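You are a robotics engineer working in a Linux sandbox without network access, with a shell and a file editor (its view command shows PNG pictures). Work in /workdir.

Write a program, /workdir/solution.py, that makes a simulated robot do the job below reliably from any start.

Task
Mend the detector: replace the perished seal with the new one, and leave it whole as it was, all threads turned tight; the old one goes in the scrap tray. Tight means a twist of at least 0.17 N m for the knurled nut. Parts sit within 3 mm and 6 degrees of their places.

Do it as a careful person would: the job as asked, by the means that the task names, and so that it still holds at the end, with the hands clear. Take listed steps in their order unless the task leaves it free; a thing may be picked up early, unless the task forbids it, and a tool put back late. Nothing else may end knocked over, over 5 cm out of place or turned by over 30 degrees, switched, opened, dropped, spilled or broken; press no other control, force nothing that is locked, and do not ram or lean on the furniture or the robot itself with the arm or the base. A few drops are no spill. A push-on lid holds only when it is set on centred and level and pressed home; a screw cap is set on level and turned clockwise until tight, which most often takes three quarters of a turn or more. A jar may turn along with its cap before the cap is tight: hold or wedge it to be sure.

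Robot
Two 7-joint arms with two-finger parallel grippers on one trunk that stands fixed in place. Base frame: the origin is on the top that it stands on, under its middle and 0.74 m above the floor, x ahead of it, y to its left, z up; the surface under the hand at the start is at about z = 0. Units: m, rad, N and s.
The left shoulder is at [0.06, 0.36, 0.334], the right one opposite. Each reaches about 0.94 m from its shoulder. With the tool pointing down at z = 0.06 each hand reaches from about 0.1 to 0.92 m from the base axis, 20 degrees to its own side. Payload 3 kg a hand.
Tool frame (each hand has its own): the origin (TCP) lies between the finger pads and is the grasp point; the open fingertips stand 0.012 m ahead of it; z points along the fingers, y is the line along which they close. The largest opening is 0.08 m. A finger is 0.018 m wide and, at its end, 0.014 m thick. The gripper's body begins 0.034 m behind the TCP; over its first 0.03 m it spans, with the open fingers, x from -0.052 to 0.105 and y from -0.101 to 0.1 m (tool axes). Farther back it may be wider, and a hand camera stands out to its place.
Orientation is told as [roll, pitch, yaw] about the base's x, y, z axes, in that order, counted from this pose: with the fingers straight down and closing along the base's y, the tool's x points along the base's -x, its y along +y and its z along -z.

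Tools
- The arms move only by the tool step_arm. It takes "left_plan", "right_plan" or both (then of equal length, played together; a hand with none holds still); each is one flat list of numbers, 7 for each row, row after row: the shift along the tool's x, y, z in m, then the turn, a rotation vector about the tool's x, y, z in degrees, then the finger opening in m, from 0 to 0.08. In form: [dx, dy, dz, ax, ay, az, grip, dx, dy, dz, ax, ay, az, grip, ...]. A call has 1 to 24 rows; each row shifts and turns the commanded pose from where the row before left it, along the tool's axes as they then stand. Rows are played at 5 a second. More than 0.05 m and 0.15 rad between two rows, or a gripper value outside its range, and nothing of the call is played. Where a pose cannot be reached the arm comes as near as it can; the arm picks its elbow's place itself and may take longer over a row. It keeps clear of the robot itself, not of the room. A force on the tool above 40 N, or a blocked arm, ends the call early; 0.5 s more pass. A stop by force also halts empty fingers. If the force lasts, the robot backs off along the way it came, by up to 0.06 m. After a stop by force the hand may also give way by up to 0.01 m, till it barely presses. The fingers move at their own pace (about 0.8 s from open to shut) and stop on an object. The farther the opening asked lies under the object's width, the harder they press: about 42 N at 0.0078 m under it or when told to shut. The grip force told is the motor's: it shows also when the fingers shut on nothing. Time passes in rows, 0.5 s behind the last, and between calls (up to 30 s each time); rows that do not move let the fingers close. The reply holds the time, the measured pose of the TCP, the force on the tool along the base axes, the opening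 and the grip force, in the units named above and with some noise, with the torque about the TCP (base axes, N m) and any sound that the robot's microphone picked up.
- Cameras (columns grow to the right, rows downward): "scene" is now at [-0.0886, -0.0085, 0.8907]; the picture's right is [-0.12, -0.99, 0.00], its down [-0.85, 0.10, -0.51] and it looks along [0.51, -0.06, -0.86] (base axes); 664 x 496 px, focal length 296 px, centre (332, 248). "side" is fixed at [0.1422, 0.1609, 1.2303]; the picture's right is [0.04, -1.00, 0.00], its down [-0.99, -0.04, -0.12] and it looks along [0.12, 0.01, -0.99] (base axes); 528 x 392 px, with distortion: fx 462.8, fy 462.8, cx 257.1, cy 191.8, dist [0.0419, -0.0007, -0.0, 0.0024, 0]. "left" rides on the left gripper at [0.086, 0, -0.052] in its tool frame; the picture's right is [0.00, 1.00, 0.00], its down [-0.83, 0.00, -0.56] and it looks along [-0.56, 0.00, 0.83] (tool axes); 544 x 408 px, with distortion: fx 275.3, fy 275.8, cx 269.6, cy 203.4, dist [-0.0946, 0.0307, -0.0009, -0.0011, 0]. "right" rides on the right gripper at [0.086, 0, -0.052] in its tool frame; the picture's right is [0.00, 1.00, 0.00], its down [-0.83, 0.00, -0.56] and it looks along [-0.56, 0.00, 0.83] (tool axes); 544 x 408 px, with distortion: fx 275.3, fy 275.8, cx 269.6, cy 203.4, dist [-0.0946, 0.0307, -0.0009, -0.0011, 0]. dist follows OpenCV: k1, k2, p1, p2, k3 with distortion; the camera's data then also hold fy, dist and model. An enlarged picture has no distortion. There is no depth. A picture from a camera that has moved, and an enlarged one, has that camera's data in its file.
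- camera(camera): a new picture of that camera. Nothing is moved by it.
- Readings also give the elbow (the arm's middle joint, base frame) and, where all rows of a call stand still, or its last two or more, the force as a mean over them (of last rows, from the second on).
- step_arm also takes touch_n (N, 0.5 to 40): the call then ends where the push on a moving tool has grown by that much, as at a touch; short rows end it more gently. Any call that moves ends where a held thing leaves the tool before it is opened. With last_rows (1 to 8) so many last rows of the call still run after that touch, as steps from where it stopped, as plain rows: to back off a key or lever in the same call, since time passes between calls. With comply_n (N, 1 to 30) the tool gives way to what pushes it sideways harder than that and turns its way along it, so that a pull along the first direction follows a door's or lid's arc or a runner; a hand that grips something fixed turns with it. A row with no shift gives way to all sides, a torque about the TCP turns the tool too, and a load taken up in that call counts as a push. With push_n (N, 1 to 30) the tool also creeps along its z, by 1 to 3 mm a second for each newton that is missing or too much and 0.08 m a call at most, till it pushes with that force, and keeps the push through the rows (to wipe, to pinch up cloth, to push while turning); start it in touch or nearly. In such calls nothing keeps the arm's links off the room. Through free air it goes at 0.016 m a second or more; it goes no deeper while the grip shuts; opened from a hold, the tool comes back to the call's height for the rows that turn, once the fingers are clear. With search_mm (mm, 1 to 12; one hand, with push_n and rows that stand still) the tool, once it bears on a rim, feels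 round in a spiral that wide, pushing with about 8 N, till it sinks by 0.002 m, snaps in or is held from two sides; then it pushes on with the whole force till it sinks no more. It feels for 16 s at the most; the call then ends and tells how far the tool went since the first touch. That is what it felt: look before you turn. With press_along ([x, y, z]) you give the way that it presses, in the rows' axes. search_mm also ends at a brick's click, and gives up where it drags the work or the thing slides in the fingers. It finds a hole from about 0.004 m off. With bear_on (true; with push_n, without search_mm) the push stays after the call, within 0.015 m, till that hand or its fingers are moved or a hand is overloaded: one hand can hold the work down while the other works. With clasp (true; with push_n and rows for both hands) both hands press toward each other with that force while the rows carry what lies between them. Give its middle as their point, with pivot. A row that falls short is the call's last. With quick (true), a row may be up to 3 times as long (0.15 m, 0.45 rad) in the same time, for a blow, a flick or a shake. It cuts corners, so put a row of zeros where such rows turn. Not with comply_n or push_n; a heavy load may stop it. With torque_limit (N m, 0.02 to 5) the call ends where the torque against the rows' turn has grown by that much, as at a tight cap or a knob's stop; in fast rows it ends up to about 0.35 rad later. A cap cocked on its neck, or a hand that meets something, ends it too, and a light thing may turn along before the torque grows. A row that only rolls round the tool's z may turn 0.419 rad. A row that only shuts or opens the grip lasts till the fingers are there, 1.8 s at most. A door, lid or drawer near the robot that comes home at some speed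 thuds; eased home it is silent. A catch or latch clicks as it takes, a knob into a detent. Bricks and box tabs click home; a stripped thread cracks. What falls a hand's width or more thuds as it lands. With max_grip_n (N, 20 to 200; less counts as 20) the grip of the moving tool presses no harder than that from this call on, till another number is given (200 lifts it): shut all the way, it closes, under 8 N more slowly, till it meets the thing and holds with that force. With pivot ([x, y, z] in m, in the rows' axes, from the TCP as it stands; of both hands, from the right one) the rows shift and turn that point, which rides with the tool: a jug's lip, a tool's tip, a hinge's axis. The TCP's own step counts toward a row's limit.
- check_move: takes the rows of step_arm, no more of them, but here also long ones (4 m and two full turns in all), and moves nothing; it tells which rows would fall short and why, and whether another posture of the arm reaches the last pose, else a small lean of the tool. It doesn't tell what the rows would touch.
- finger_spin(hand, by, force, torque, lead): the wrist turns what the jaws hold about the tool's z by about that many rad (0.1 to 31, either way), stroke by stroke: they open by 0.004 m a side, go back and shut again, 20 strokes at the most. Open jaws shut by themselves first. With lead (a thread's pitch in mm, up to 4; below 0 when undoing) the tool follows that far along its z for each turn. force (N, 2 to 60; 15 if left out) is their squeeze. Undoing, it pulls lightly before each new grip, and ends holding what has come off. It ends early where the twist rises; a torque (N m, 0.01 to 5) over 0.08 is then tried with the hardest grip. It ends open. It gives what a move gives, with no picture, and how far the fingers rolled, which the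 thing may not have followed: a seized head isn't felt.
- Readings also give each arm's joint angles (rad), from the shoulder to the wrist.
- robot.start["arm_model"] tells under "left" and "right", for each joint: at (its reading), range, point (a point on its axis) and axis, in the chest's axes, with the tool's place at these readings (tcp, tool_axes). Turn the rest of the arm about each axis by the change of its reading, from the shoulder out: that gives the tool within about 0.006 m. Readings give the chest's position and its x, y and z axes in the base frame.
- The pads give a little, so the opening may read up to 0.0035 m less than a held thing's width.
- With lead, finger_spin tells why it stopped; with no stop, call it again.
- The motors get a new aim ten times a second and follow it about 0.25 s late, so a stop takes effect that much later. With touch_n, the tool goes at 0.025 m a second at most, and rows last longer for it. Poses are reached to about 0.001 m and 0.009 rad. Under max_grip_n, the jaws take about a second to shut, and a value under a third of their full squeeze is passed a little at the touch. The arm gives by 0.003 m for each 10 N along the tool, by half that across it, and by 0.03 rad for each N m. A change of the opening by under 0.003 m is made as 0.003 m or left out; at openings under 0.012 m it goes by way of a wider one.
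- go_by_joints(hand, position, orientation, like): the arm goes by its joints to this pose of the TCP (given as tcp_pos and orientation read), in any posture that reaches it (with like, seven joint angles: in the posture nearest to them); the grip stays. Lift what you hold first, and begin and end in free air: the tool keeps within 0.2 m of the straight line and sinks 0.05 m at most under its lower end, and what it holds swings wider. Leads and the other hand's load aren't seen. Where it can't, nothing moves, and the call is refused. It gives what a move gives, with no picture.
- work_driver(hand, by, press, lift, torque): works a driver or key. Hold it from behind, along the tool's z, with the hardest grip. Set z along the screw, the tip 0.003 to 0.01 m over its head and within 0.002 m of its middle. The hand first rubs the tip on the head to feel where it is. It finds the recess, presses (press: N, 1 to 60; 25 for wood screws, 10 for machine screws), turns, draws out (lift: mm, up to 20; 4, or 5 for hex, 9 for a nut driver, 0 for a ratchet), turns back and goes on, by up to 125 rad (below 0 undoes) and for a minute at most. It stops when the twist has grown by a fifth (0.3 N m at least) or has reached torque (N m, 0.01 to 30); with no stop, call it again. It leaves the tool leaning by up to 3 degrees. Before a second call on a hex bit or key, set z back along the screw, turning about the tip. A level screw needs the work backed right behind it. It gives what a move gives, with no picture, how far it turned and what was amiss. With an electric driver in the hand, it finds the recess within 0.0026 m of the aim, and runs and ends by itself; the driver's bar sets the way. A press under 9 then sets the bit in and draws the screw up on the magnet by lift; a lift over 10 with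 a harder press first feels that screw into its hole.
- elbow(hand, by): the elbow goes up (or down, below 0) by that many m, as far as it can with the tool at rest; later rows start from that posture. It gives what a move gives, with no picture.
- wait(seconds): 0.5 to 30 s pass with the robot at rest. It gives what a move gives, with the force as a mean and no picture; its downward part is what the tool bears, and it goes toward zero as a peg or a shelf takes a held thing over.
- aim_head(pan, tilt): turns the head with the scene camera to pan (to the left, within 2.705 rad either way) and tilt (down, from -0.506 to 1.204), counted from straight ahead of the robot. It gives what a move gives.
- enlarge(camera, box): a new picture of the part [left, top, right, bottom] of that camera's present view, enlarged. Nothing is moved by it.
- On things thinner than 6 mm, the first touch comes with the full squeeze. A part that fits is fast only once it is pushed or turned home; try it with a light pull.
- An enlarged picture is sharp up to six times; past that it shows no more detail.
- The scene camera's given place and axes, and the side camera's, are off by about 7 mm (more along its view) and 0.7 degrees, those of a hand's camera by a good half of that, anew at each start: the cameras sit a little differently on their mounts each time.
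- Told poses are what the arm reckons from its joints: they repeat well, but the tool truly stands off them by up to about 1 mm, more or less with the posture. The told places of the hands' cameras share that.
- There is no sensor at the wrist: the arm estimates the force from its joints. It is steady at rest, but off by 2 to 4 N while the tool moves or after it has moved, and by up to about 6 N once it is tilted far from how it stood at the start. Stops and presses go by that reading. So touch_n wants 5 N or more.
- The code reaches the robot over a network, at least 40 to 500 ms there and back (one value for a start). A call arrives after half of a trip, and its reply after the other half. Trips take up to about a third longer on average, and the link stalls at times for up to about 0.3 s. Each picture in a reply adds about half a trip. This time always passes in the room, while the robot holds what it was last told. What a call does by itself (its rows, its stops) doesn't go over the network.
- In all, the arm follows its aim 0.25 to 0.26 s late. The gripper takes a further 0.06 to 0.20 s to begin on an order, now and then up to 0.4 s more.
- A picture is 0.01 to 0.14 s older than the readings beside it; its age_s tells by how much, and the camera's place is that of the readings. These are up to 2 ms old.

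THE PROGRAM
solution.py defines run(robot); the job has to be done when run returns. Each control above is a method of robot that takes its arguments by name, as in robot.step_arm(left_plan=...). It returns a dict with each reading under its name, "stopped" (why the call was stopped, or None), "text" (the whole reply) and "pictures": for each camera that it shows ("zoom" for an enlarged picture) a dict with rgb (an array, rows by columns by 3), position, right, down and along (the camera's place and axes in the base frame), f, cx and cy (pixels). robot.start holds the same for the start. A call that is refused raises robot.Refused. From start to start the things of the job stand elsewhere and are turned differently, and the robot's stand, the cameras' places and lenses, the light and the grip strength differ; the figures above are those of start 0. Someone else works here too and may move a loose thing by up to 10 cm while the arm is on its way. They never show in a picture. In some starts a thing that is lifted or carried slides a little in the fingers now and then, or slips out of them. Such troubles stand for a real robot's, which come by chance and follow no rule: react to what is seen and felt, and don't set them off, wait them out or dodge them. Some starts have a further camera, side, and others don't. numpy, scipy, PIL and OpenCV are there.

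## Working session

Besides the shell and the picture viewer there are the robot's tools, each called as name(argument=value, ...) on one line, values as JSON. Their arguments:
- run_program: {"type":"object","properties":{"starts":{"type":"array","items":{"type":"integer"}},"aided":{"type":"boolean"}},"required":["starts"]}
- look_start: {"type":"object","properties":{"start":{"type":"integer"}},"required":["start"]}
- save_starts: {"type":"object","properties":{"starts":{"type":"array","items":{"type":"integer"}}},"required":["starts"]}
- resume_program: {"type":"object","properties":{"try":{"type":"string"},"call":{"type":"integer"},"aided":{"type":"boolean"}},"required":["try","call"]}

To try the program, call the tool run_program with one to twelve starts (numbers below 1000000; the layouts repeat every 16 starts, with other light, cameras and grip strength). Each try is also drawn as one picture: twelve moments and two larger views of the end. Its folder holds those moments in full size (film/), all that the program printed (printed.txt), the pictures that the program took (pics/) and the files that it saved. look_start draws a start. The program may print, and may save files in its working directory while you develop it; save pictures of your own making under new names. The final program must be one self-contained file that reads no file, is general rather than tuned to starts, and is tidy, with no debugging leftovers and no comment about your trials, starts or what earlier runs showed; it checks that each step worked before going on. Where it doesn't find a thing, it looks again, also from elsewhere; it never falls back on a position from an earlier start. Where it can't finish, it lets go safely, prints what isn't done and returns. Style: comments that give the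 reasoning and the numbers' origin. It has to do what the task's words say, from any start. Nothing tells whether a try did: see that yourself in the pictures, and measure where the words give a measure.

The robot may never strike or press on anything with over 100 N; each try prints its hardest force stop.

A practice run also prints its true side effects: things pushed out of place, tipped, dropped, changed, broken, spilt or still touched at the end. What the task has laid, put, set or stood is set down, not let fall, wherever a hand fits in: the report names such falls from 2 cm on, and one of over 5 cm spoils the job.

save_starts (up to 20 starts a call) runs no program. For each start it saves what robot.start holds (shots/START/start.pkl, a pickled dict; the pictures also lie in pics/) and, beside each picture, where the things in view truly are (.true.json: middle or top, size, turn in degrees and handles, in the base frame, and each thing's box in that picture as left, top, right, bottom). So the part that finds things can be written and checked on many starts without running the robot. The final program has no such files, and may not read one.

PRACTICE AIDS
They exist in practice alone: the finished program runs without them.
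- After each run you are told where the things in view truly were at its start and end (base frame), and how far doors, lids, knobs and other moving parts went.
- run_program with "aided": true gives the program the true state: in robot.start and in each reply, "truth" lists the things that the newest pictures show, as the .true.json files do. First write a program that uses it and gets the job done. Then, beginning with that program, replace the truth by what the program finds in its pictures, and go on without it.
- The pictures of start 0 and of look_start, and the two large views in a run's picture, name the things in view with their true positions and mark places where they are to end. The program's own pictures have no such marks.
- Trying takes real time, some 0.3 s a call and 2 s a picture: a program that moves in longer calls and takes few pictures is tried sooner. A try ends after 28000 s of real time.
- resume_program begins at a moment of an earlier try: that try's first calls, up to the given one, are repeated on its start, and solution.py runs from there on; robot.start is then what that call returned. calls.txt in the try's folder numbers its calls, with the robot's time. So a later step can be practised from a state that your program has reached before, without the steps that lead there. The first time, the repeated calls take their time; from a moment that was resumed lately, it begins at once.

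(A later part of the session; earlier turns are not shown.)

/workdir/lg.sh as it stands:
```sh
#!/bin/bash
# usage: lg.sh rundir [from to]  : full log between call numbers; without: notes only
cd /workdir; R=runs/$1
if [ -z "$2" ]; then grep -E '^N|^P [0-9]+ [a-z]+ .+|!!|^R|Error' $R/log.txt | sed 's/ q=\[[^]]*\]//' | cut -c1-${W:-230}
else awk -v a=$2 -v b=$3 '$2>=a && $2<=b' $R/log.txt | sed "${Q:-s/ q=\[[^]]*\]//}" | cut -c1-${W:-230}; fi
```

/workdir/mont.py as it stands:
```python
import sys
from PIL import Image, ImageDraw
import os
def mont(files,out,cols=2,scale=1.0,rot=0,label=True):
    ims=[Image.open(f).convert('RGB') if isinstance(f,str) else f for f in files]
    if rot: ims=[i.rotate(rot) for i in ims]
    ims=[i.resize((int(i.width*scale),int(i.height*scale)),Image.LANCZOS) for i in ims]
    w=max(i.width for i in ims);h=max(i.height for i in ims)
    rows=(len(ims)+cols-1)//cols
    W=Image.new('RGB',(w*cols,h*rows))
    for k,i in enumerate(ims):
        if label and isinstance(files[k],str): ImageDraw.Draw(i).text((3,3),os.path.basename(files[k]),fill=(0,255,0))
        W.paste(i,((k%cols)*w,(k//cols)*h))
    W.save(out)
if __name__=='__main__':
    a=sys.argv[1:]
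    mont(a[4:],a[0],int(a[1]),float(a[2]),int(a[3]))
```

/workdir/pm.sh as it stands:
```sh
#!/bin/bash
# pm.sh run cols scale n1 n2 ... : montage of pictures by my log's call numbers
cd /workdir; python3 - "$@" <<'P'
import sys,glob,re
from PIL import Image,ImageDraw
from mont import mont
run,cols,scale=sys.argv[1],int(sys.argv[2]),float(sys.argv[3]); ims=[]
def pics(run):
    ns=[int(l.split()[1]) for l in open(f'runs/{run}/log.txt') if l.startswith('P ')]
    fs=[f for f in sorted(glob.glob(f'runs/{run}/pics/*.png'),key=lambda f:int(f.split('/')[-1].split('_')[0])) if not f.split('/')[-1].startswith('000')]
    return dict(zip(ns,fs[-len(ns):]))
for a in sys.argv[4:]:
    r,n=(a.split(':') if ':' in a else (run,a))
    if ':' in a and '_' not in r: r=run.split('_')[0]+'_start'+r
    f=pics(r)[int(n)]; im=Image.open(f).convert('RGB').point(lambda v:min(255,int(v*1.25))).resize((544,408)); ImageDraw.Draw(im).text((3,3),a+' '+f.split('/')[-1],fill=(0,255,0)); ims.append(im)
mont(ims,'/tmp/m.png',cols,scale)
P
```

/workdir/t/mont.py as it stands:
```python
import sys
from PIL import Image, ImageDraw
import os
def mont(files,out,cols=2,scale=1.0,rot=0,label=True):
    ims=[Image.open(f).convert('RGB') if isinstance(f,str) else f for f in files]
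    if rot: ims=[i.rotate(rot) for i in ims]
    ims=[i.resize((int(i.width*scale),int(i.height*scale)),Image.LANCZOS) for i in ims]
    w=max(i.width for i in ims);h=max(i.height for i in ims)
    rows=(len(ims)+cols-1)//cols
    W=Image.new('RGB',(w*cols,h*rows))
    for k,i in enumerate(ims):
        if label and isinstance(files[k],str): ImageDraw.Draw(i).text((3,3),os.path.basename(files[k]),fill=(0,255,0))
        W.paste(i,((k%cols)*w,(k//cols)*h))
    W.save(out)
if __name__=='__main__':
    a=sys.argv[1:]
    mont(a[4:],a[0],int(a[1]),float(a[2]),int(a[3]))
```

```bash
cd /workdir && for s in 2 3 15; do echo == $s; ./lg.sh 030_start$s | tail -22; done
```

```text
== 2
N 97 t=255.5 park vent head [0.0334 0.1912 0.0145] 77.76
P 100 right head[34 189 61]y-102
N 100 t=260.8 hand park vent head [ 3.3717  0.     -1.9376] [0.     1.0097 0.    ] 0.5389
N 102 t=266.4 above 0.0003
P 111 right tube[184 190 94]t1 gasket[183 189 136]t1 head[34 190 21]y-103
N 111 t=278.6 hand grasped sight tube [ 5.8381  0.     -3.7862] [0.    1.866 0.   ] 0.5302
P 114 right tube[183 190 231]t1 gasket[183 190 272]t1
N 114 t=283.9 hand off sight tube [ 5.0071  0.     -3.1273] [0.     1.2467 0.    ] 0.5205
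N 115 t=283.9 park sight tube [ 0.1334 -0.0088  0.0745] 153.2
P 118 right tube[134 -9 80]t1 gasket[134 -10 122]t1 tray[235 -208 11]y-103
N 118 t=290.0 hand park sight tube [ 3.1279  0.     -3.0316] [0.     0.8004 0.    ] 0.5799
N 120 t=295.7 above -0.0005
N 123 t=298.4 sideways [0.1908 0.1817 0.0555] -51.98
P 132 right tube[134 -9 40]
P 137 right old[182 192 215]t1
N 138 t=333.7 traypose [ 0.2417 -0.2061  0.032 ] -15
P 141 right gasket[134 -10 82] old[235 -204 115]t28
N 141 t=340.1 tray [ 0.234 -0.204  0.   ] (([ 0.2339 -0.2079  0.    ] 76.51 0.8813))
P 146 right old[233 -208 17]t16
P 149 right old[236 -208 10]
m 151 t=356.1 11 [242.0 -209.3 219.7] [0.1 3.0 21.8] F[-0.1 -1.4 0.4] Mz=0.15 w=58.4 gf=0.0   !! ["right hand out of reach, approached as far as the arm can: row 11 (row 11: the arm would meet the robot's body; short by 0.0 m and 
N 151 t=356.1 TROUBLE a pose was out of reach
== 3
N 219 t=469.6 hand grasped vent head [-2.8072  0.     -4.3016] [  0.     -12.9976   0.    ] 0.4206
P 223 right head[336 140 196]y-90
N 223 t=475.8 hand over vent head [-0.3339  0.     -1.3104] [ 0.     -0.0263  0.    ] 0.4789
N 227 t=484.4 above vent head -0.0003
P 230 right head[336 140 164]y-90
N 234 t=492.5 close knurled nut [ 0.3375 -0.0096  0.    ] (([ 0.3391 -0.0103  0.    ] 0 0.725))
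P 240 right nut[339 -11 8]
N 240 t=499.5 hand grasped knurled nut [-8.3295  0.      5.9763] [ 0.     -6.2392  0.    ] 0.4857
P 245 right nut[338 180 184]
N 245 t=506.8 hand over knurled nut [-2.8481  0.      2.1551] [ 0.     -1.3709  0.    ] 0.6474
N 248 t=512.7 above knurled nut 0
P 258 right nut[335 181 164]
N 263 t=583.9 close knurled nut [0.212 0.115 0.   ] (([0.2129 0.1141 0.    ] 0 0.825))
P 270 right nut[212 113 8]
N 270 t=592.0 hand grasped knurled nut [-9.1186  0.      6.3375] [ 0.     -6.8719  0.    ] 0.4941
P 274 right nut[338 98 184]
N 274 t=599.7 hand over knurled nut [ 2.5508  0.     -1.2202] [0.     0.1535 0.    ] 0.4362
N 279 t=608.3 above knurled nut 0.008
N 279 t=608.3 TROUBLE a nut does not go onto its stud
P 280 right nut[338 98 177]
P 282 right nut[338 98 177]t1
P 284 right nut[338 99 301]t1
== 15
N 189 t=401.2 hand grasped sight tube [ 2.3569  0.     -1.1875] [0.     0.7548 0.    ] 0.4108
P 193 right tube[336 140 154] gasket[336 140 195]
N 193 t=408.1 hand over sight tube [-0.2578  0.     -0.0723] [0.   0.06 0.  ] 0.7311
N 195 t=414.8 above sight tube 0.0006
P 198 right tube[335 140 94] gasket[335 140 136]
N 202 t=422.5 close vent head [0.1869 0.2158 0.    ] (([0.1883 0.2157 0.    ] 122.7 0.9129))
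P 208 right head[188 216 21]y-57
N 208 t=430.3 hand grasped vent head [ 1.1524  0.     -4.9356] [ 0.    -3.586  0.   ] 0.5108
P 212 right head[336 141 196]y-90
N 212 t=436.0 hand over vent head [ 1.0516  0.     -6.03  ] [ 0.     -4.5828  0.    ] 0.5998
N 215 t=443.4 above vent head 0.0004
P 218 right head[336 141 164]y-90
N 222 t=450.6 close knurled nut [ 0.3363 -0.0095  0.    ] (([ 0.3376 -0.0108  0.    ] 0 0.875))
P 228 right nut[338 -11 8]
N 228 t=456.9 hand grasped knurled nut [-7.1397  0.      4.4116] [ 0.    -4.599  0.   ] 0.5425
P 233 right nut[336 182 183]
N 233 t=463.8 hand over knurled nut [-7.3439  0.      5.13  ] [ 0.     -5.1503  0.    ] 0.5224
N 238 t=473.1 above knurled nut 0.0066
N 238 t=473.1 TROUBLE a nut does not go onto its stud
P 239 right nut[336 182 175]t1
P 241 right nut[336 182 176]t2
P 243 right nut[336 181 301]t1
```

```bash
cd /workdir && ./lg.sh 030_start15 220 243; ./lg.sh 030_start3 262 284; ./lg.sh 030_start3 240 250
```

```text
m 220 t=448.4 4 [335.8 -9.9 214.4] [-0.5 -0.2 96.6] F[-2.0 1.5 0.2] Mz=0.17 w=71.4 gf=0.1   
m 221 t=450.6 6 [335.8 -9.9 60.7] [0.0 0.0 96.5] F[-1.2 2.1 -0.1] Mz=0.10 w=71.4 gf=0.1   
P 222 right 
N 222 t=450.6 close knurled nut [ 0.3363 -0.0095  0.    ] (([ 0.3376 -0.0108  0.    ] 0 0.875))
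m 224 t=452.9 1 [337.6 -10.6 61.1] [0.0 0.0 96.6] F[-1.8 2.5 -0.2] Mz=0.02 w=41.4 gf=0.0   
m 225 t=454.0 2 [337.6 -10.2 35.7] [0.0 0.0 96.6] F[-2.8 0.7 0.7] Mz=0.10 w=41.4 gf=0.0   
m 226 t=455.7 4 [337.9 -11.1 16.8] [0.0 0.0 96.6] F[-1.8 0.7 0.0] Mz=0.27 w=41.4 gf=0.1 {'touch_n': 7}  
m 227 t=456.9 1 [338.0 -11.3 16.9] [0.0 0.0 96.6] F[-1.6 1.0 0.2] Mz=0.27 w=24.3 gf=18.9   
P 228 right nut[338 -11 8]
N 228 t=456.9 hand grasped knurled nut [-7.1397  0.      4.4116] [ 0.    -4.599  0.   ] 0.5425
m 229 t=459.4 6 [337.4 -11.3 225.5] [0.0 0.0 96.6] F[-2.4 1.5 -0.7] Mz=-0.01 w=24.3 gf=19.5   
m 230 t=461.6 7 [336.6 182.1 224.9] [0.0 0.1 145.0] F[-2.5 -0.3 -1.8] Mz=0.10 w=24.3 gf=19.4   
m 231 t=462.6 1 [336.2 182.3 214.9] [0.0 0.0 144.9] F[-1.8 1.6 -1.2] Mz=0.10 w=24.3 gf=19.1   
m 232 t=463.8 2 [335.8 181.8 191.9] [0.0 0.0 144.9] F[-2.1 0.7 -0.4] Mz=0.04 w=24.3 gf=19.5   
P 233 right nut[336 182 183]
N 233 t=463.8 hand over knurled nut [-7.3439  0.      5.13  ] [ 0.     -5.1503  0.    ] 0.5224
m 234 t=465.5 2 [336.3 181.9 186.1] [0.0 0.0 144.9] F[-2.3 -0.3 0.6] Mz=-0.02 w=24.3 gf=18.6 {'touch_n': 7}  
m 235 t=467.4 12 [336.2 181.8 184.7] [0.0 0.0 144.9] F[-2.5 -0.3 1.0] Mz=-0.06 w=24.3 gf=19.3 {'touch_n': 7} TOUCH 
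m 236 t=469.0 11 [336.3 181.8 184.7] [0.0 0.0 144.9] F[-2.3 -0.2 1.4] Mz=0.06 w=24.3 gf=18.7 {'touch_n': 7} TOUCH 
m 237 t=470.9 11 [336.2 181.8 184.5] [0.0 0.0 145.4] F[-2.8 0.2 1.1] Mz=0.04 w=24.3 gf=19.3 {'touch_n': 10} TOUCH 
m 238 t=473.1 11 [336.1 181.7 184.1] [0.1 0.0 145.4] F[-2.7 0.2 0.6] Mz=0.10 w=24.3 gf=19.1 {'touch_n': 14} TOUCH 
N 238 t=473.1 above knurled nut 0.0066
N 238 t=473.1 TROUBLE a nut does not go onto its stud
P 239 right nut[336 182 175]t1
m 240 t=476.2 wait [336.4 181.7 184.3] [0.1 0.0 145.4] F[-4.8 0.0 0.8] Mz=0.12 w=24.3 gf=19.0 {'seconds': 2}  
P 241 right nut[336 182 176]t2
m 242 t=478.4 4 [335.8 181.6 310.1] [-0.1 0.0 144.9] F[-1.6 0.0 0.2] Mz=-0.01 w=24.3 gf=18.7   
P 243 right nut[336 181 301]t1
m 262 t=583.9 6 [211.3 115.4 59.8] [-0.1 0.0 27.2] F[-2.4 2.2 1.8] Mz=0.14 w=29.3 gf=0.1   
P 263 right 
N 263 t=583.9 close knurled nut [0.212 0.115 0.   ] (([0.2129 0.1141 0.    ] 0 0.825))
m 265 t=586.5 1 [213.2 114.2 59.9] [0.1 0.2 27.2] F[-1.0 0.8 1.3] Mz=0.05 w=42.3 gf=0.1   
m 266 t=587.8 2 [212.5 113.8 35.2] [0.0 0.2 27.2] F[-2.5 0.4 1.4] Mz=0.17 w=42.3 gf=0.1   
m 267 t=588.8 1 [212.6 114.6 36.4] [0.0 0.2 27.2] F[-1.7 0.6 0.8] Mz=0.03 w=42.3 gf=0.1   
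m 268 t=590.5 4 [213.3 114.1 16.7] [0.1 0.2 27.2] F[-0.3 1.0 0.8] Mz=0.18 w=42.3 gf=0.0 {'touch_n': 7}  
m 269 t=592.0 1 [213.2 113.9 16.7] [0.0 0.2 27.2] F[-0.4 1.0 0.9] Mz=0.18 w=23.8 gf=25.1   
P 270 right nut[212 113 8]
N 270 t=592.0 hand grasped knurled nut [-9.1186  0.      6.3375] [ 0.     -6.8719  0.    ] 0.4941
m 271 t=594.4 5 [213.0 112.9 215.0] [0.1 0.2 27.1] F[-2.4 0.6 -0.3] Mz=-0.16 w=23.8 gf=24.3   
m 272 t=598.3 15 [336.3 98.5 214.9] [-0.2 0.0 144.6] F[-2.0 0.4 -0.4] Mz=0.01 w=23.8 gf=24.9   
m 273 t=599.7 2 [336.2 98.8 192.6] [-0.2 0.0 145.1] F[-1.8 0.2 2.0] Mz=-0.01 w=23.8 gf=25.3   
P 274 right nut[338 98 184]
N 274 t=599.7 hand over knurled nut [ 2.5508  0.     -1.2202] [0.     0.1535 0.    ] 0.4362
m 275 t=601.5 2 [336.8 98.7 185.9] [-0.2 0.0 145.0] F[-1.8 0.6 -0.3] Mz=0.07 w=23.8 gf=24.8 {'touch_n': 7}  
m 276 t=603.1 11 [336.8 98.8 185.6] [-0.2 0.0 145.0] F[-2.4 0.0 0.5] Mz=0.06 w=23.8 gf=24.7 {'touch_n': 7} TOUCH 
m 277 t=604.6 11 [336.8 98.8 185.6] [-0.2 0.0 145.0] F[-2.6 -0.7 1.5] Mz=0.05 w=23.8 gf=24.7 {'touch_n': 7} TOUCH 
m 278 t=606.3 11 [336.8 98.8 185.6] [-0.2 0.0 145.0] F[-1.8 -0.3 2.4] Mz=0.03 w=23.8 gf=25.3 {'touch_n': 10} TOUCH 
m 279 t=608.3 11 [336.9 98.9 185.5] [-0.2 0.0 145.0] F[-1.4 -1.5 1.4] Mz=-0.04 w=23.8 gf=24.8 {'touch_n': 14} TOUCH 
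N 279 t=608.3 above knurled nut 0.008
N 279 t=608.3 TROUBLE a nut does not go onto its stud
P 280 right nut[338 98 177]
m 281 t=611.7 wait [337.0 99.0 185.5] [0.5 -0.1 145.0] F[-2.1 1.3 0.4] Mz=-0.02 w=23.8 gf=25.0 {'seconds': 2}  
P 282 right nut[338 98 177]t1
m 283 t=613.8 4 [336.5 99.7 309.1] [0.2 0.0 144.6] F[0.5 0.5 -1.2] Mz=0.02 w=23.8 gf=24.3   
P 284 right nut[338 99 301]t1
P 240 right nut[339 -11 8]
N 240 t=499.5 hand grasped knurled nut [-8.3295  0.      5.9763] [ 0.     -6.2392  0.    ] 0.4857
m 241 t=502.2 6 [339.4 -10.8 225.2] [0.0 0.1 96.4] F[-1.1 0.5 -1.1] Mz=0.02 w=23.9 gf=22.3   
m 242 t=504.4 7 [336.5 180.7 226.1] [-0.1 -0.1 144.7] F[-2.5 0.4 1.3] Mz=0.07 w=23.9 gf=22.7   
m 243 t=505.5 1 [336.2 180.2 215.9] [0.0 -0.2 145.2] F[-1.1 1.5 0.0] Mz=0.13 w=23.9 gf=22.6   
m 244 t=506.8 2 [336.9 180.5 192.3] [-0.1 -0.2 145.2] F[-1.8 1.8 2.3] Mz=0.16 w=23.9 gf=22.6   
P 245 right nut[338 180 184]
N 245 t=506.8 hand over knurled nut [-2.8481  0.      2.1551] [ 0.     -1.3709  0.    ] 0.6474
m 246 t=508.6 2 [337.0 181.5 185.9] [-0.1 -0.2 145.2] F[-1.1 0.2 2.1] Mz=0.11 w=23.9 gf=22.8 {'touch_n': 7}  
m 247 t=510.2 11 [337.1 180.5 185.4] [-0.1 -0.2 145.2] F[-1.6 0.9 2.9] Mz=0.06 w=23.9 gf=23.0 {'touch_n': 7} TOUCH 
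m 248 t=512.7 11 [334.8 181.5 177.5] [0.1 0.4 144.8] F[-5.6 0.9 2.5] Mz=-0.02 w=23.8 gf=22.2 {'touch_n': 7} TOUCH 
N 248 t=512.7 above knurled nut 0
m 249 t=519.6 24 [335.9 181.6 176.2] [-0.1 0.3 144.9] F[-2.0 -0.2 1.1] Mz=0.08 w=29.2 gf=0.0   
m 250 t=526.9 24 [336.4 181.4 175.4] [0.1 0.2 144.8] F[-2.3 1.4 0.0] Mz=0.21 w=29.3 gf=0.1   
```

```bash
cd /workdir && ./pm.sh 030_start15 3 1 222 228 233 239 3:274 3:280
```

```text
(no output)
```

View /tmp/m.png

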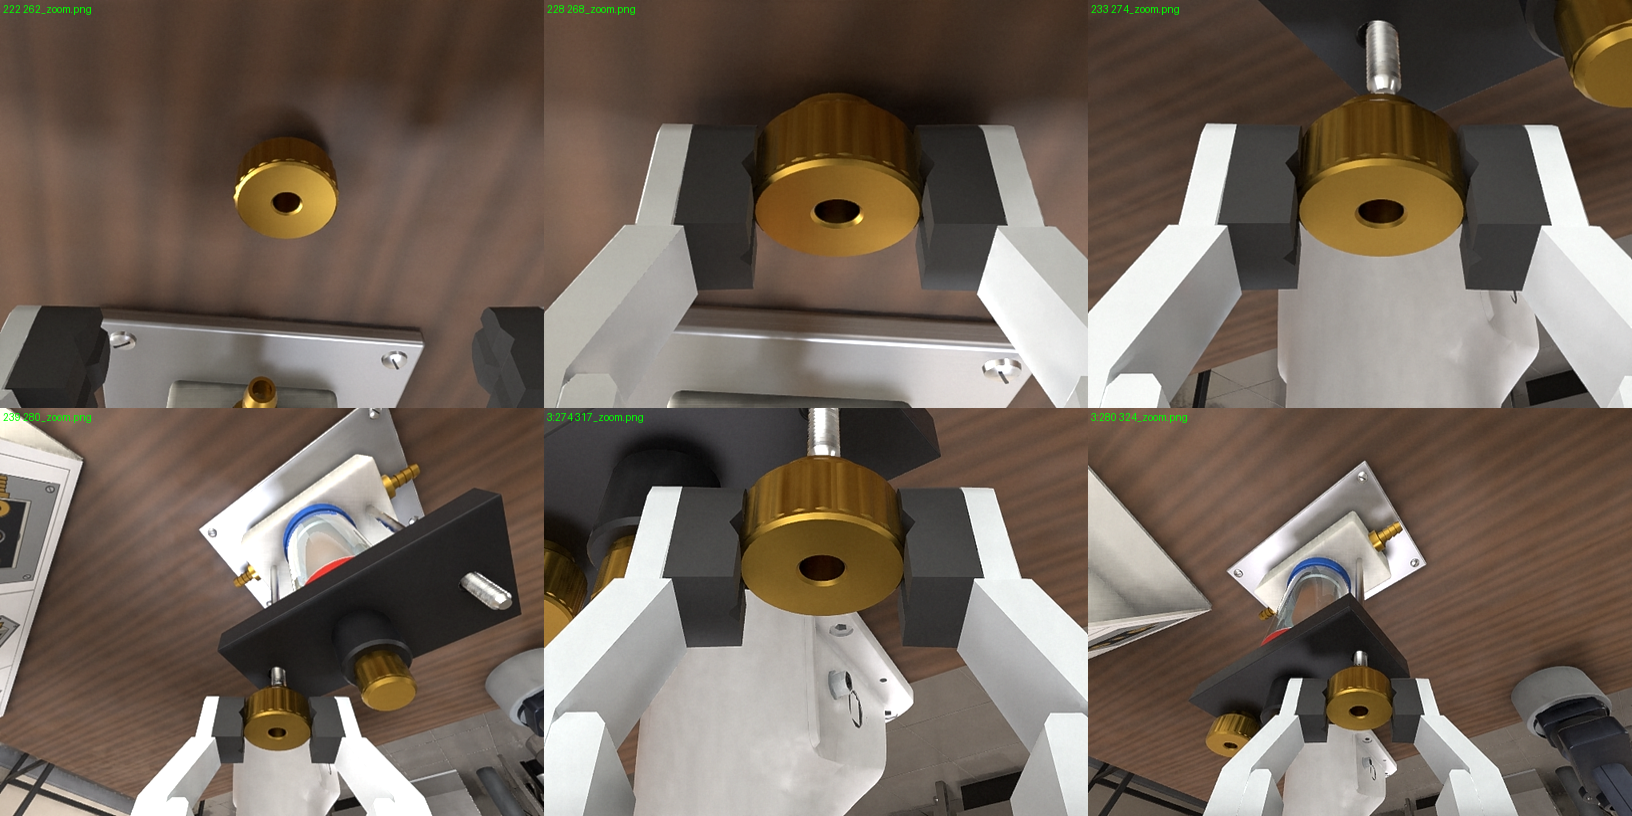

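```bash
cd /workdir && for s in 4 5 7 14 6; do echo == $s; n=$(grep -m1 ' sideways' runs/030_start$s/log.txt | cut -d' ' -f2); ./lg.sh 030_start$s $n 999 | cut -c1-200; done
```

```text
== 4
N 122 t=287.9 sideways [0.3407 0.1307 0.0555] -52.26
m 123 t=289.5 3 [208.1 214.4 224.6] [-0.1 0.0 30.3] F[1.8 1.1 1.4] Mz=-0.12 w=68.5 gf=0.0   
m 124 t=291.5 6 [341.2 130.6 225.7] [0.4 0.0 17.9] F[-1.2 0.3 -1.1] Mz=0.00 w=68.5 gf=0.1   
m 125 t=296.0 19 [341.0 131.0 225.4] [0.0 73.7 -52.2] F[-1.2 3.7 -3.5] Mz=0.25 w=68.5 gf=0.0   
m 126 t=297.4 3 [339.8 131.4 194.8] [-0.1 73.7 -52.1] F[0.8 3.9 -1.4] Mz=0.47 w=68.5 gf=0.0   
m 127 t=298.4 1 [340.9 131.3 194.8] [1.0 74.1 -51.1] F[0.5 4.0 -1.7] Mz=0.36 w=68.5 gf=0.1   
m 128 t=301.7 13 [341.0 131.0 130.0] [1.0 74.1 -51.1] F[0.5 4.3 0.0] Mz=0.46 w=68.5 gf=0.0 {'touch_n': 7}  
m 129 t=304.9 12 [339.8 131.2 74.8] [-0.2 74.4 -52.8] F[0.3 4.7 -2.7] Mz=0.49 w=68.5 gf=0.1 {'touch_n': 7}  
m 130 t=307.7 10 [340.6 130.6 54.9] [-1.4 73.9 -53.8] F[0.4 2.6 -2.7] Mz=0.25 w=68.5 gf=0.0 {'touch_n': 7}  
P 131 right tube[208 216 40] gasket[208 216 82]
m 132 t=309.4 1 [342.2 130.2 55.0] [-1.1 73.9 -53.2] F[3.3 2.9 -1.2] Mz=0.30 w=51.3 gf=37.2   
m 133 t=312.0 9 [339.3 131.2 89.3] [-0.2 74.1 -52.5] F[0.3 4.1 -3.0] Mz=0.18 w=51.3 gf=37.0   
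m 134 t=315.6 18 [340.3 130.8 119.1] [-0.2 74.0 -52.6] F[1.5 4.6 -0.4] Mz=0.46 w=35.2 gf=3.8  !! stopped in row 15 (right hand): the held thing left the tool; the commanded pose is now the measured on
N 134 t=315.6 TROUBLE the thing in the hand has slipped out
P 135 right old[331 143 107]
m 136 t=318.8 wait [340.2 130.8 119.0] [-0.2 74.0 -52.5] F[1.4 4.7 -0.7] Mz=0.46 w=35.2 gf=3.5 {'seconds': 2}  
P 137 right 
m 138 t=320.9 5 [340.4 130.6 310.2] [-0.3 73.8 -52.7] F[1.6 3.8 -2.9] Mz=0.40 w=35.2 gf=3.6   
P 139 right old[331 143 297]
P 140 scene 
== 5
N 122 t=263.6 sideways [0.3414 0.1303 0.0555] -51.98
m 123 t=265.1 3 [209.2 214.8 225.5] [-0.1 -0.3 120.7] F[0.9 -1.0 0.3] Mz=-0.34 w=67.5 gf=0.1   
m 124 t=268.3 13 [341.3 130.0 225.1] [0.2 0.2 17.8] F[0.9 0.9 0.6] Mz=-0.26 w=67.5 gf=0.1   
m 125 t=272.5 18 [340.9 130.1 224.9] [0.2 73.6 -52.0] F[2.6 -2.2 2.7] Mz=0.39 w=67.5 gf=0.1   
m 126 t=273.6 2 [341.1 130.1 195.6] [0.0 73.7 -51.9] F[2.8 -2.0 4.8] Mz=0.53 w=67.5 gf=0.1   
m 127 t=277.0 14 [341.3 130.3 129.4] [-0.1 73.7 -52.0] F[3.0 -1.8 5.0] Mz=0.48 w=67.5 gf=0.0 {'touch_n': 7}  
m 128 t=279.8 11 [341.0 130.3 74.7] [-0.2 74.2 -52.0] F[2.0 -0.5 2.5] Mz=0.47 w=67.5 gf=0.0 {'touch_n': 7}  
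m 129 t=282.5 10 [341.0 130.2 54.9] [-0.2 74.2 -52.0] F[1.6 -1.1 2.4] Mz=0.36 w=67.5 gf=0.0 {'touch_n': 7}  
P 130 right tube[210 216 40] gasket[210 216 82]
m 131 t=284.0 1 [342.3 129.8 55.3] [0.2 74.1 -51.8] F[5.0 -1.5 3.0] Mz=0.39 w=51.1 gf=44.8   
m 132 t=286.4 9 [340.5 130.2 89.6] [0.0 74.1 -52.0] F[3.4 -2.1 1.4] Mz=0.27 w=51.1 gf=44.8   
m 133 t=289.9 18 [340.1 130.7 116.9] [0.0 74.1 -52.1] F[1.7 -2.5 1.0] Mz=0.05 w=36.4 gf=3.7  !! stopped in row 15 (right hand): the held thing left the tool; the commanded pose is now the measured one
N 133 t=289.9 TROUBLE the thing in the hand has slipped out
P 134 right old[331 142 108]
m 135 t=292.7 wait [340.0 130.7 117.1] [0.1 74.1 -51.9] F[2.2 -1.4 1.9] Mz=0.20 w=36.2 gf=3.3 {'seconds': 2}  
P 136 right old[331 142 107]
m 137 t=294.5 5 [340.2 129.9 310.8] [0.0 73.9 -52.1] F[2.8 -1.2 1.5] Mz=0.39 w=36.2 gf=3.1   
P 138 right old[331 142 301]
P 139 scene old[331 142 300]
== 7
N 157 t=319.8 sideways [0.2411 0.081  0.0555] -52.07
m 158 t=321.0 3 [132.9 215.6 224.9] [-0.3 0.0 97.6] F[1.1 -1.8 -1.6] Mz=-0.07 w=68.4 gf=0.1   
m 159 t=323.6 10 [241.0 81.0 225.7] [0.1 -0.1 18.0] F[0.6 -0.9 0.2] Mz=-0.03 w=68.4 gf=0.0   
m 160 t=327.9 19 [241.2 81.6 226.0] [0.4 73.8 -51.6] F[1.1 2.0 2.1] Mz=0.40 w=68.4 gf=0.2   
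m 161 t=329.1 3 [241.1 80.7 195.2] [0.4 73.8 -51.4] F[0.9 0.2 1.8] Mz=0.18 w=68.4 gf=0.0   
m 162 t=332.5 14 [241.2 80.9 129.8] [-0.5 74.1 -52.6] F[0.8 -0.6 1.1] Mz=0.19 w=68.4 gf=0.1 {'touch_n': 7}  
m 163 t=335.2 11 [241.0 81.1 74.8] [-0.5 74.1 -52.5] F[1.2 2.5 3.2] Mz=0.42 w=68.4 gf=0.1 {'touch_n': 7}  
m 164 t=337.8 10 [241.5 81.0 55.0] [-0.5 74.1 -52.6] F[1.0 2.1 2.0] Mz=0.38 w=68.4 gf=0.1 {'touch_n': 7}  
P 165 right tube[134 215 40] gasket[134 215 82]
m 166 t=338.9 1 [242.4 80.4 55.0] [-0.5 74.0 -52.5] F[3.4 0.8 1.5] Mz=0.34 w=51.2 gf=45.3   
m 167 t=341.2 9 [240.7 80.7 89.7] [-0.5 74.0 -52.6] F[-1.1 1.4 -1.4] Mz=0.11 w=51.2 gf=45.3   
m 168 t=344.6 18 [240.8 82.0 118.1] [-0.6 74.0 -52.7] F[-1.3 0.3 1.6] Mz=0.07 w=35.6 gf=3.2  !! stopped in row 15 (right hand): the held thing left the tool; the commanded pose is now the measured one
N 168 t=344.6 TROUBLE the thing in the hand has slipped out
P 169 right old[232 94 107]
m 170 t=347.2 wait [240.8 82.0 118.1] [-0.7 74.0 -52.8] F[-1.2 0.3 1.5] Mz=0.08 w=35.6 gf=3.5 {'seconds': 2}  
P 171 right 
m 172 t=348.9 5 [240.1 81.7 310.1] [-1.0 73.7 -53.1] F[0.9 1.7 -2.4] Mz=0.16 w=35.6 gf=3.7   
P 173 right old[231 93 299]
P 174 scene 
== 14
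N 148 t=313.0 sideways [0.1942 0.1815 0.0555] -52.19
m 149 t=314.5 4 [137.0 -9.8 255.6] [0.0 0.1 -177.1] F[0.7 2.5 -2.2] Mz=0.04 w=67.5 gf=0.1   
m 150 t=319.4 21 [194.8 181.7 254.5] [0.1 0.1 17.5] F[0.8 0.1 -0.5] Mz=-0.07 w=67.5 gf=0.1   
m 151 t=320.2 1 [194.3 181.2 225.2] [0.2 0.1 17.7] F[0.5 1.0 0.2] Mz=-0.03 w=67.5 gf=0.1   
m 152 t=324.4 18 [194.9 181.5 224.9] [0.3 73.7 -52.0] F[1.2 0.2 -2.2] Mz=0.03 w=67.5 gf=0.1   
m 153 t=325.4 2 [194.1 181.7 195.3] [-1.0 74.2 -53.1] F[1.5 1.0 0.0] Mz=0.32 w=67.5 gf=0.1   
m 154 t=328.8 14 [194.1 181.7 129.1] [0.2 73.9 -51.9] F[2.4 -0.4 0.2] Mz=0.29 w=67.5 gf=0.0 {'touch_n': 7}  
m 155 t=331.6 11 [193.6 181.3 74.0] [0.3 73.9 -51.9] F[2.7 0.4 -0.7] Mz=0.26 w=67.5 gf=0.1 {'touch_n': 7}  
m 156 t=334.2 10 [194.8 181.5 55.7] [0.3 73.9 -51.9] F[0.9 0.3 -1.2] Mz=0.22 w=67.5 gf=0.1 {'touch_n': 7}  
P 157 right tube[137 -10 40]
m 158 t=335.5 1 [194.1 181.3 55.7] [0.2 73.9 -51.9] F[-0.8 -1.3 -1.1] Mz=0.27 w=51.2 gf=41.2   
m 159 t=337.5 9 [193.1 181.0 72.3] [0.0 73.7 -52.3] F[0.5 0.7 -5.1] Mz=-0.35 w=40.0 gf=24.9  !! stopped in row 6 (right hand): the held thing left the tool; the commanded pose is now the measured one 
N 159 t=337.5 TROUBLE the thing in the hand has slipped out
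P 160 right old[185 189 48]
m 161 t=340.2 wait [193.2 180.9 72.4] [0.0 73.7 -52.3] F[0.7 1.2 -2.0] Mz=-0.35 w=40.0 gf=25.0 {'seconds': 2}  
P 162 right 
m 163 t=341.2 6 [193.2 181.0 72.7] [-0.5 73.1 -52.7] F[1.8 1.7 -3.3] Mz=0.12 w=39.8 gf=23.7  !! stopped in row 2 (right hand): the force on the tool passed its limit at 40 N (the readings are from aft
== 6
N 127 t=282.6 sideways [0.3289 0.1313 0.0555] 231.5
m 128 t=284.2 3 [136.2 65.6 225.0] [0.1 -0.2 65.0] F[3.2 -1.1 -2.3] Mz=-0.16 w=68.4 gf=0.0   
m 129 t=287.5 13 [329.6 130.8 224.8] [-0.1 -0.2 161.7] F[1.2 -0.1 0.4] Mz=0.19 w=68.4 gf=0.0   
m 130 t=292.0 19 [329.1 130.6 224.7] [-0.1 74.0 -128.6] F[1.8 -3.9 1.3] Mz=0.11 w=68.4 gf=0.1   
m 131 t=293.1 2 [329.9 131.0 194.9] [0.0 73.9 -128.6] F[3.8 -1.9 1.9] Mz=0.51 w=68.4 gf=0.1   
m 132 t=294.1 1 [329.2 130.8 194.8] [0.0 73.9 -128.7] F[4.1 -3.8 1.1] Mz=0.52 w=68.4 gf=0.1   
m 133 t=297.4 13 [329.5 131.7 129.7] [-0.1 73.9 -128.7] F[2.0 -3.5 0.0] Mz=0.30 w=68.4 gf=0.0 {'touch_n': 7}  
m 134 t=300.3 11 [329.8 130.7 74.6] [0.0 73.9 -128.7] F[3.9 -2.8 0.3] Mz=0.37 w=68.4 gf=0.1 {'touch_n': 7}  
m 135 t=303.1 10 [328.7 131.1 58.4] [0.0 73.9 -128.6] F[2.8 -4.2 1.1] Mz=0.48 w=68.4 gf=0.1 {'touch_n': 7} TOUCH 
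N 135 t=303.1 TROUBLE the hand met something on the way down to the perished seal
P 136 right tube[135 66 40]
m 137 t=306.1 wait [328.7 131.1 58.4] [0.0 73.9 -128.7] F[2.3 -4.9 1.5] Mz=0.43 w=68.4 gf=0.0 {'seconds': 2}  
P 138 right 
m 139 t=308.5 7 [329.1 130.2 310.7] [0.1 73.8 -128.6] F[2.0 -3.3 0.3] Mz=0.05 w=68.4 gf=0.1   
P 140 right 
P 141 scene gasket[134 66 82]
```

```bash
cd /workdir && ./lg.sh 030_start9 100 135; ./lg.sh 030_start10 24 60
```

```text
m 100 t=234.6 1 [385.1 16.7 15.1] [-0.1 0.1 94.2] F[-1.7 0.1 0.2] Mz=0.04 w=71.4 gf=0.1   
m 101 t=235.6 2 [385.5 16.6 72.5] [0.2 -0.1 94.4] F[-0.3 -0.2 -1.4] Mz=-0.03 w=71.4 gf=0.1   
m 102 t=237.1 4 [385.9 16.3 203.4] [0.3 -0.1 94.3] F[-0.2 1.1 0.2] Mz=-0.14 w=71.4 gf=0.0   
m 103 t=239.3 7 [135.2 141.7 203.4] [-0.1 -0.2 90.2] F[0.4 1.4 -0.7] Mz=0.01 w=71.4 gf=0.1   
m 104 t=240.5 2 [135.0 141.4 163.4] [0.0 0.0 90.6] F[0.2 1.5 0.2] Mz=-0.02 w=71.4 gf=0.0   
m 105 t=241.4 1 [135.2 141.5 163.3] [0.0 0.0 90.6] F[0.2 1.4 0.0] Mz=-0.03 w=71.4 gf=0.1   
m 106 t=243.4 7 [135.3 141.6 128.1] [0.0 0.0 90.2] F[-0.4 1.1 0.6] Mz=-0.07 w=71.4 gf=0.1 {'touch_n': 7}  
m 107 t=245.3 1 [135.2 141.5 128.2] [0.0 0.0 90.2] F[-0.4 1.0 0.5] Mz=-0.11 w=49.7 gf=23.7   
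P 108 right head[385 15 21]y-86
N 108 t=245.3 hand grasped sight tube [-0.1268  0.     -1.5957] [0.     0.3846 0.    ] 0.8133
m 109 t=247.7 8 [136.1 140.6 164.1] [0.0 -0.1 90.2] F[0.3 0.5 -0.6] Mz=-0.18 w=45.1 gf=7.0 {'touch_n': 15}  
m 110 t=249.7 7 [135.1 141.6 265.1] [0.0 -0.1 90.2] F[0.5 0.4 -1.3] Mz=-0.24 w=45.1 gf=7.0   
N 110 t=249.7 TROUBLE the sight tube is no longer between the fingers
P 111 right gasket[135 140 251]
m 112 t=252.5 wait [135.0 141.6 264.7] [0.0 -0.1 90.2] F[0.5 0.5 -1.4] Mz=-0.23 w=45.1 gf=6.8 {'seconds': 2}  
P 113 right gasket[135 140 250]
m 114 t=253.7 2 [135.2 142.1 310.6] [0.0 -0.2 90.2] F[0.4 -0.3 -0.5] Mz=-0.06 w=45.1 gf=6.5   
P 115 right gasket[135 140 296]
P 116 scene 
m 25 t=29.0 12 [336.3 97.6 309.6] [0.1 -0.1 89.8] F[0.1 1.4 -1.7] Mz=0.08 w=42.0 gf=0.1   
m 26 t=30.7 4 [336.3 98.3 214.4] [0.2 0.0 90.1] F[-0.3 1.8 -1.9] Mz=0.10 w=42.0 gf=0.0   
m 27 t=31.8 2 [336.1 97.5 195.2] [0.1 0.0 90.0] F[-2.3 0.9 0.0] Mz=0.03 w=42.0 gf=0.0   
m 28 t=33.5 5 [335.8 97.0 171.5] [0.1 0.0 90.0] F[-0.1 1.3 -1.8] Mz=0.12 w=42.0 gf=0.0 {'touch_n': 7}  
m 29 t=35.2 4 [336.2 97.2 171.4] [-0.1 0.2 34.8] F[-1.6 2.6 -1.4] Mz=0.13 w=29.1 gf=0.2   
m 30 t=42.2 24 [335.8 97.1 172.6] [0.0 -0.1 34.5] F[-0.1 0.8 -1.2] Mz=0.07 w=29.4 gf=0.2   
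m 31 t=49.5 24 [336.5 97.3 173.5] [0.0 0.0 34.7] F[-0.7 0.3 -2.0] Mz=0.04 w=29.4 gf=0.1   
m 32 t=56.6 24 [336.1 97.2 174.2] [0.1 -0.2 34.6] F[-1.1 0.9 -1.2] Mz=-0.05 w=29.4 gf=0.1   
m 33 t=63.3 24 [336.5 96.8 175.3] [0.1 -0.1 34.8] F[-2.1 1.2 -1.2] Mz=0.05 w=29.4 gf=0.1   
m 34 t=70.0 24 [336.2 97.1 177.1] [-0.1 -0.2 34.7] F[-1.0 0.4 -1.4] Mz=-0.03 w=29.4 gf=0.1   
m 35 t=77.1 24 [336.4 97.2 177.4] [0.2 0.0 34.6] F[-0.8 0.7 -2.4] Mz=0.11 w=29.4 gf=0.0   
m 36 t=83.7 24 [336.7 97.0 178.1] [0.2 0.1 34.6] F[-0.2 0.9 -2.6] Mz=0.09 w=29.4 gf=0.1   
m 37 t=90.2 24 [336.3 97.4 179.3] [0.1 0.1 34.5] F[-0.6 1.2 -1.7] Mz=0.00 w=28.8 gf=0.2   
m 38 t=97.1 24 [336.0 97.4 180.7] [0.1 0.0 34.6] F[-0.5 1.5 -2.1] Mz=-0.02 w=28.8 gf=0.1   
m 39 t=104.2 24 [336.0 97.5 182.1] [0.0 -0.1 34.4] F[-2.0 0.5 -1.4] Mz=-0.11 w=29.1 gf=0.1   
P 40 right nut[335 99 169] tray[394 -249 11]y-51
m 41 t=106.1 4 [335.3 98.3 182.0] [0.1 -0.2 90.0] F[-2.6 3.9 -1.5] Mz=-0.03 w=23.8 gf=22.0   
P 42 right 
m 43 t=107.6 7 [335.3 98.3 182.1] [0.0 -0.2 89.9] F[-0.8 1.4 -1.8] Mz=-0.01 w=23.8 gf=21.5 {'touch_n': 6} TOUCH 
N 43 t=107.6 still on [0.3353 0.0983 0.1821]
m 44 t=108.7 1 [336.4 97.4 182.0] [0.0 -0.2 89.9] F[-1.0 1.3 -1.6] Mz=0.00 w=28.8 gf=0.0   
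m 45 t=110.7 7 [336.3 97.5 181.9] [0.0 0.2 35.2] F[-1.7 0.3 -0.9] Mz=0.02 w=28.8 gf=0.3   
m 46 t=117.4 24 [336.4 97.3 183.3] [0.0 0.1 34.8] F[-1.4 2.1 -1.0] Mz=-0.02 w=28.8 gf=0.7   
P 47 right 
m 48 t=119.4 4 [335.6 98.0 183.4] [0.3 0.1 89.6] F[-6.0 3.6 -0.4] Mz=-0.12 w=23.5 gf=20.0   
P 49 right 
m 50 t=120.8 7 [336.0 98.0 183.4] [0.2 0.2 89.9] F[-3.8 1.1 -0.4] Mz=0.04 w=23.5 gf=20.6 {'touch_n': 6} TOUCH 
N 50 t=120.8 still on [0.336  0.098  0.1834]
m 51 t=122.1 1 [336.9 97.0 183.3] [0.2 0.2 89.9] F[-0.1 0.6 -0.7] Mz=0.02 w=28.6 gf=0.0   
m 52 t=124.2 7 [336.5 97.1 183.3] [-0.2 0.0 35.2] F[0.1 0.9 -1.9] Mz=0.10 w=28.6 gf=0.1   
m 53 t=131.3 24 [336.5 97.4 184.4] [-0.2 -0.2 34.8] F[-2.0 1.7 -3.0] Mz=0.07 w=29.1 gf=0.8   
P 54 right 
m 55 t=133.2 4 [335.5 98.4 184.9] [0.1 -0.2 89.7] F[-4.0 1.9 -1.4] Mz=-0.19 w=23.5 gf=20.9   
P 56 right 
m 57 t=134.8 7 [335.9 98.1 185.1] [0.1 -0.1 89.8] F[-2.5 0.6 -1.0] Mz=0.08 w=23.5 gf=20.3 {'touch_n': 6} TOUCH 
N 57 t=134.8 still on [0.3359 0.0981 0.1851]
m 58 t=135.9 1 [337.1 96.9 185.0] [0.0 -0.1 90.3] F[-0.1 0.3 -0.6] Mz=0.04 w=28.6 gf=0.1   
m 59 t=137.9 7 [336.7 97.0 184.6] [0.1 -0.1 34.9] F[-0.1 2.4 -1.8] Mz=0.04 w=28.6 gf=0.4   
m 60 t=144.8 24 [336.6 97.2 185.7] [-0.2 -0.1 34.6] F[-0.2 -0.3 -0.8] Mz=0.08 w=29.1 gf=0.1   
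```

```bash
cd /workdir && ./lg.sh 030_start10 60 99; grep -h calib runs/030_start*/log.txt; for s in 1 2 3 4 5 6 7 9 10 13 14 15; do echo -n "$s: "; grep -m1 '^P 2' runs/030_start$s/log.txt | grep -o 'nut\[[^]]*\]' | tr '\n' ' '; grep -h calib runs/030_start$s/log.txt | sed 's/.*\] \[/[/'; grep -c 'still on' runs/030_start$s/log.txt; done
```

```text
m 60 t=144.8 24 [336.6 97.2 185.7] [-0.2 -0.1 34.6] F[-0.2 -0.3 -0.8] Mz=0.08 w=29.1 gf=0.1   
P 61 right 
m 62 t=147.1 4 [335.5 97.8 185.9] [-0.2 -0.2 89.8] F[-3.2 2.5 -0.4] Mz=-0.06 w=23.8 gf=22.6   
P 63 right 
m 64 t=148.5 7 [335.9 97.8 185.9] [-0.1 -0.2 89.9] F[-3.4 0.8 -1.0] Mz=0.06 w=23.8 gf=23.3 {'touch_n': 6} TOUCH 
N 64 t=148.5 still on [0.3359 0.0978 0.1859]
m 65 t=149.6 1 [337.0 96.9 185.8] [-0.1 -0.2 89.8] F[-1.0 0.9 -1.7] Mz=0.02 w=28.8 gf=0.0   
m 66 t=151.7 7 [336.8 97.2 186.1] [-0.1 0.2 35.1] F[-1.1 1.4 0.2] Mz=0.02 w=28.8 gf=0.1   
m 67 t=158.2 24 [337.2 97.0 186.9] [-0.1 0.1 34.6] F[-1.5 -0.5 -1.2] Mz=0.08 w=28.8 gf=0.2   
P 68 right 
m 69 t=160.1 4 [335.5 98.3 187.2] [0.0 0.1 90.5] F[-1.8 4.3 -2.0] Mz=-0.05 w=23.5 gf=22.6   
P 70 right 
m 71 t=161.6 7 [335.5 98.3 187.3] [0.2 0.2 90.4] F[-3.3 0.2 -1.8] Mz=-0.03 w=23.5 gf=21.8 {'touch_n': 6} TOUCH 
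N 71 t=161.6 still on [0.3355 0.0983 0.1873]
m 72 t=163.0 1 [336.6 97.1 187.5] [0.2 0.2 90.4] F[-1.2 0.1 -1.6] Mz=-0.05 w=28.6 gf=0.1   
m 73 t=165.1 7 [337.1 97.7 187.6] [-0.4 -0.2 34.6] F[-1.1 2.3 -0.5] Mz=0.12 w=28.6 gf=0.5   
m 74 t=169.9 24 [336.8 96.9 189.1] [-0.3 -0.1 62.3] F[-0.1 1.2 -0.9] Mz=-0.04 w=17.4 gf=0.0  !! stopped in row 16 (right hand): the held thing left the tool; the commanded pose is now the measured one 
N 74 t=169.9 TROUBLE the thing in the hand has slipped out
P 75 right 
m 76 t=172.8 wait [336.9 96.9 189.1] [-0.3 -0.1 62.4] F[-0.3 0.9 -1.2] Mz=-0.04 w=17.6 gf=0.1 {'seconds': 2}  
P 77 right 
m 78 t=174.6 4 [336.9 96.6 309.4] [-0.3 -0.1 62.5] F[-2.0 0.8 -2.2] Mz=-0.06 w=28.6 gf=0.0   
P 79 right 
P 80 scene 
N 22 t=24.4 calib [-1.883   2.4326 -6.9301 -0.026   0.1956 -0.6064] [0.234  0.1408 0.    ] 90.03 0.4316
N 22 t=22.3 calib [-3.0807 -4.4167  4.3108  5.6363 -3.1466 -1.0864] [0.3361 0.1386 0.    ] 90.01 0.711
N 22 t=22.3 calib [-3.8202  0.1044  2.9118  7.8392  2.2799  0.7003] [0.2664 0.0737 0.    ] 44.66 0.3393
N 22 t=19.8 calib [-1.7735  0.6705  0.5188  1.216  -4.9781 -0.2508] [0.1869 0.191  0.    ] 89.81 0.5526
N 22 t=24.1 calib [-2.9962 -2.1312 -0.0608 -1.1659  1.6526  3.711 ] [0.3363 0.1409 0.    ] 90.08 0.2608
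N 22 t=27.1 calib [-5.0733 -4.3945 -5.8896  6.7007  1.2537 -0.1405] [0.1834 0.1912 0.    ] 90.02 0.3489
N 22 t=27.9 calib [-1.2443  4.2672 -2.1453  3.5639 -1.2486 -1.6942] [0.3365 0.1398 0.    ] 89.92 0.2677
N 22 t=23.5 calib [ 0.9071 -3.655  -8.0255 -5.1732  3.8599  5.1751] [0.3333 0.1402 0.    ] 89.74 0.408
N 22 t=19.8 calib [ 1.4785  1.7554  2.3346  1.0399 -5.1462 -2.5846] [0.3341 0.1397 0.    ] 90.02 0.5228
N 22 t=22.2 calib [ 3.0147 -3.216  -0.9369  3.7271 -3.1964 -9.983 ] [0.3364 0.1407 0.    ] 89.51 0.1862
N 22 t=20.0 calib [-2.4337  1.1543 -5.5318  2.6202  5.4869  2.4452] [0.2337 0.0904 0.    ] 89.93 0.5033
N 22 t=20.9 calib [ 2.3724  2.7984 -7.3228 -2.6898 -0.0043  3.5568] [0.1352 0.1414 0.    ] 90.35 0.2963
1: nut[235 181 163] nut[235 99 163] [0.234  0.1408 0.    ] 90.03 0.4316
0
2: nut[185 231 163] nut[185 149 163] [0.1834 0.1912 0.    ] 90.02 0.3489
0
3: nut[335 181 163] nut[335 99 163] [0.3365 0.1398 0.    ] 89.92 0.2677
3
4: nut[335 181 163] nut[335 99 163] [0.3333 0.1402 0.    ] 89.74 0.408
0
5: nut[335 181 163] nut[335 99 163] [0.3341 0.1397 0.    ] 90.02 0.5228
0
6: nut[335 181 163] nut[335 99 163] [0.3364 0.1407 0.    ] 89.51 0.1862
1
7: nut[235 131 163] nut[235 49 163] [0.2337 0.0904 0.    ] 89.93 0.5033
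5
9: nut[135 181 163] nut[135 99 163] [0.1352 0.1414 0.    ] 90.35 0.2963
0
10: nut[335 181 163] nut[335 99 163] [0.3361 0.1386 0.    ] 90.01 0.711
5
13: nut[294 103 163] nut[236 45 163] [0.2664 0.0737 0.    ] 44.66 0.3393
0
14: nut[185 231 163] nut[185 149 163] [0.1869 0.191  0.    ] 89.81 0.5526
4
15: nut[335 181 163] nut[335 99 163] [0.3363 0.1409 0.    ] 90.08 0.2608
1
```

```bash
cd /workdir && ./pm.sh 030_start10 3 1 40 42 47 49 9:108 9:111
```

```text
(no output)
```

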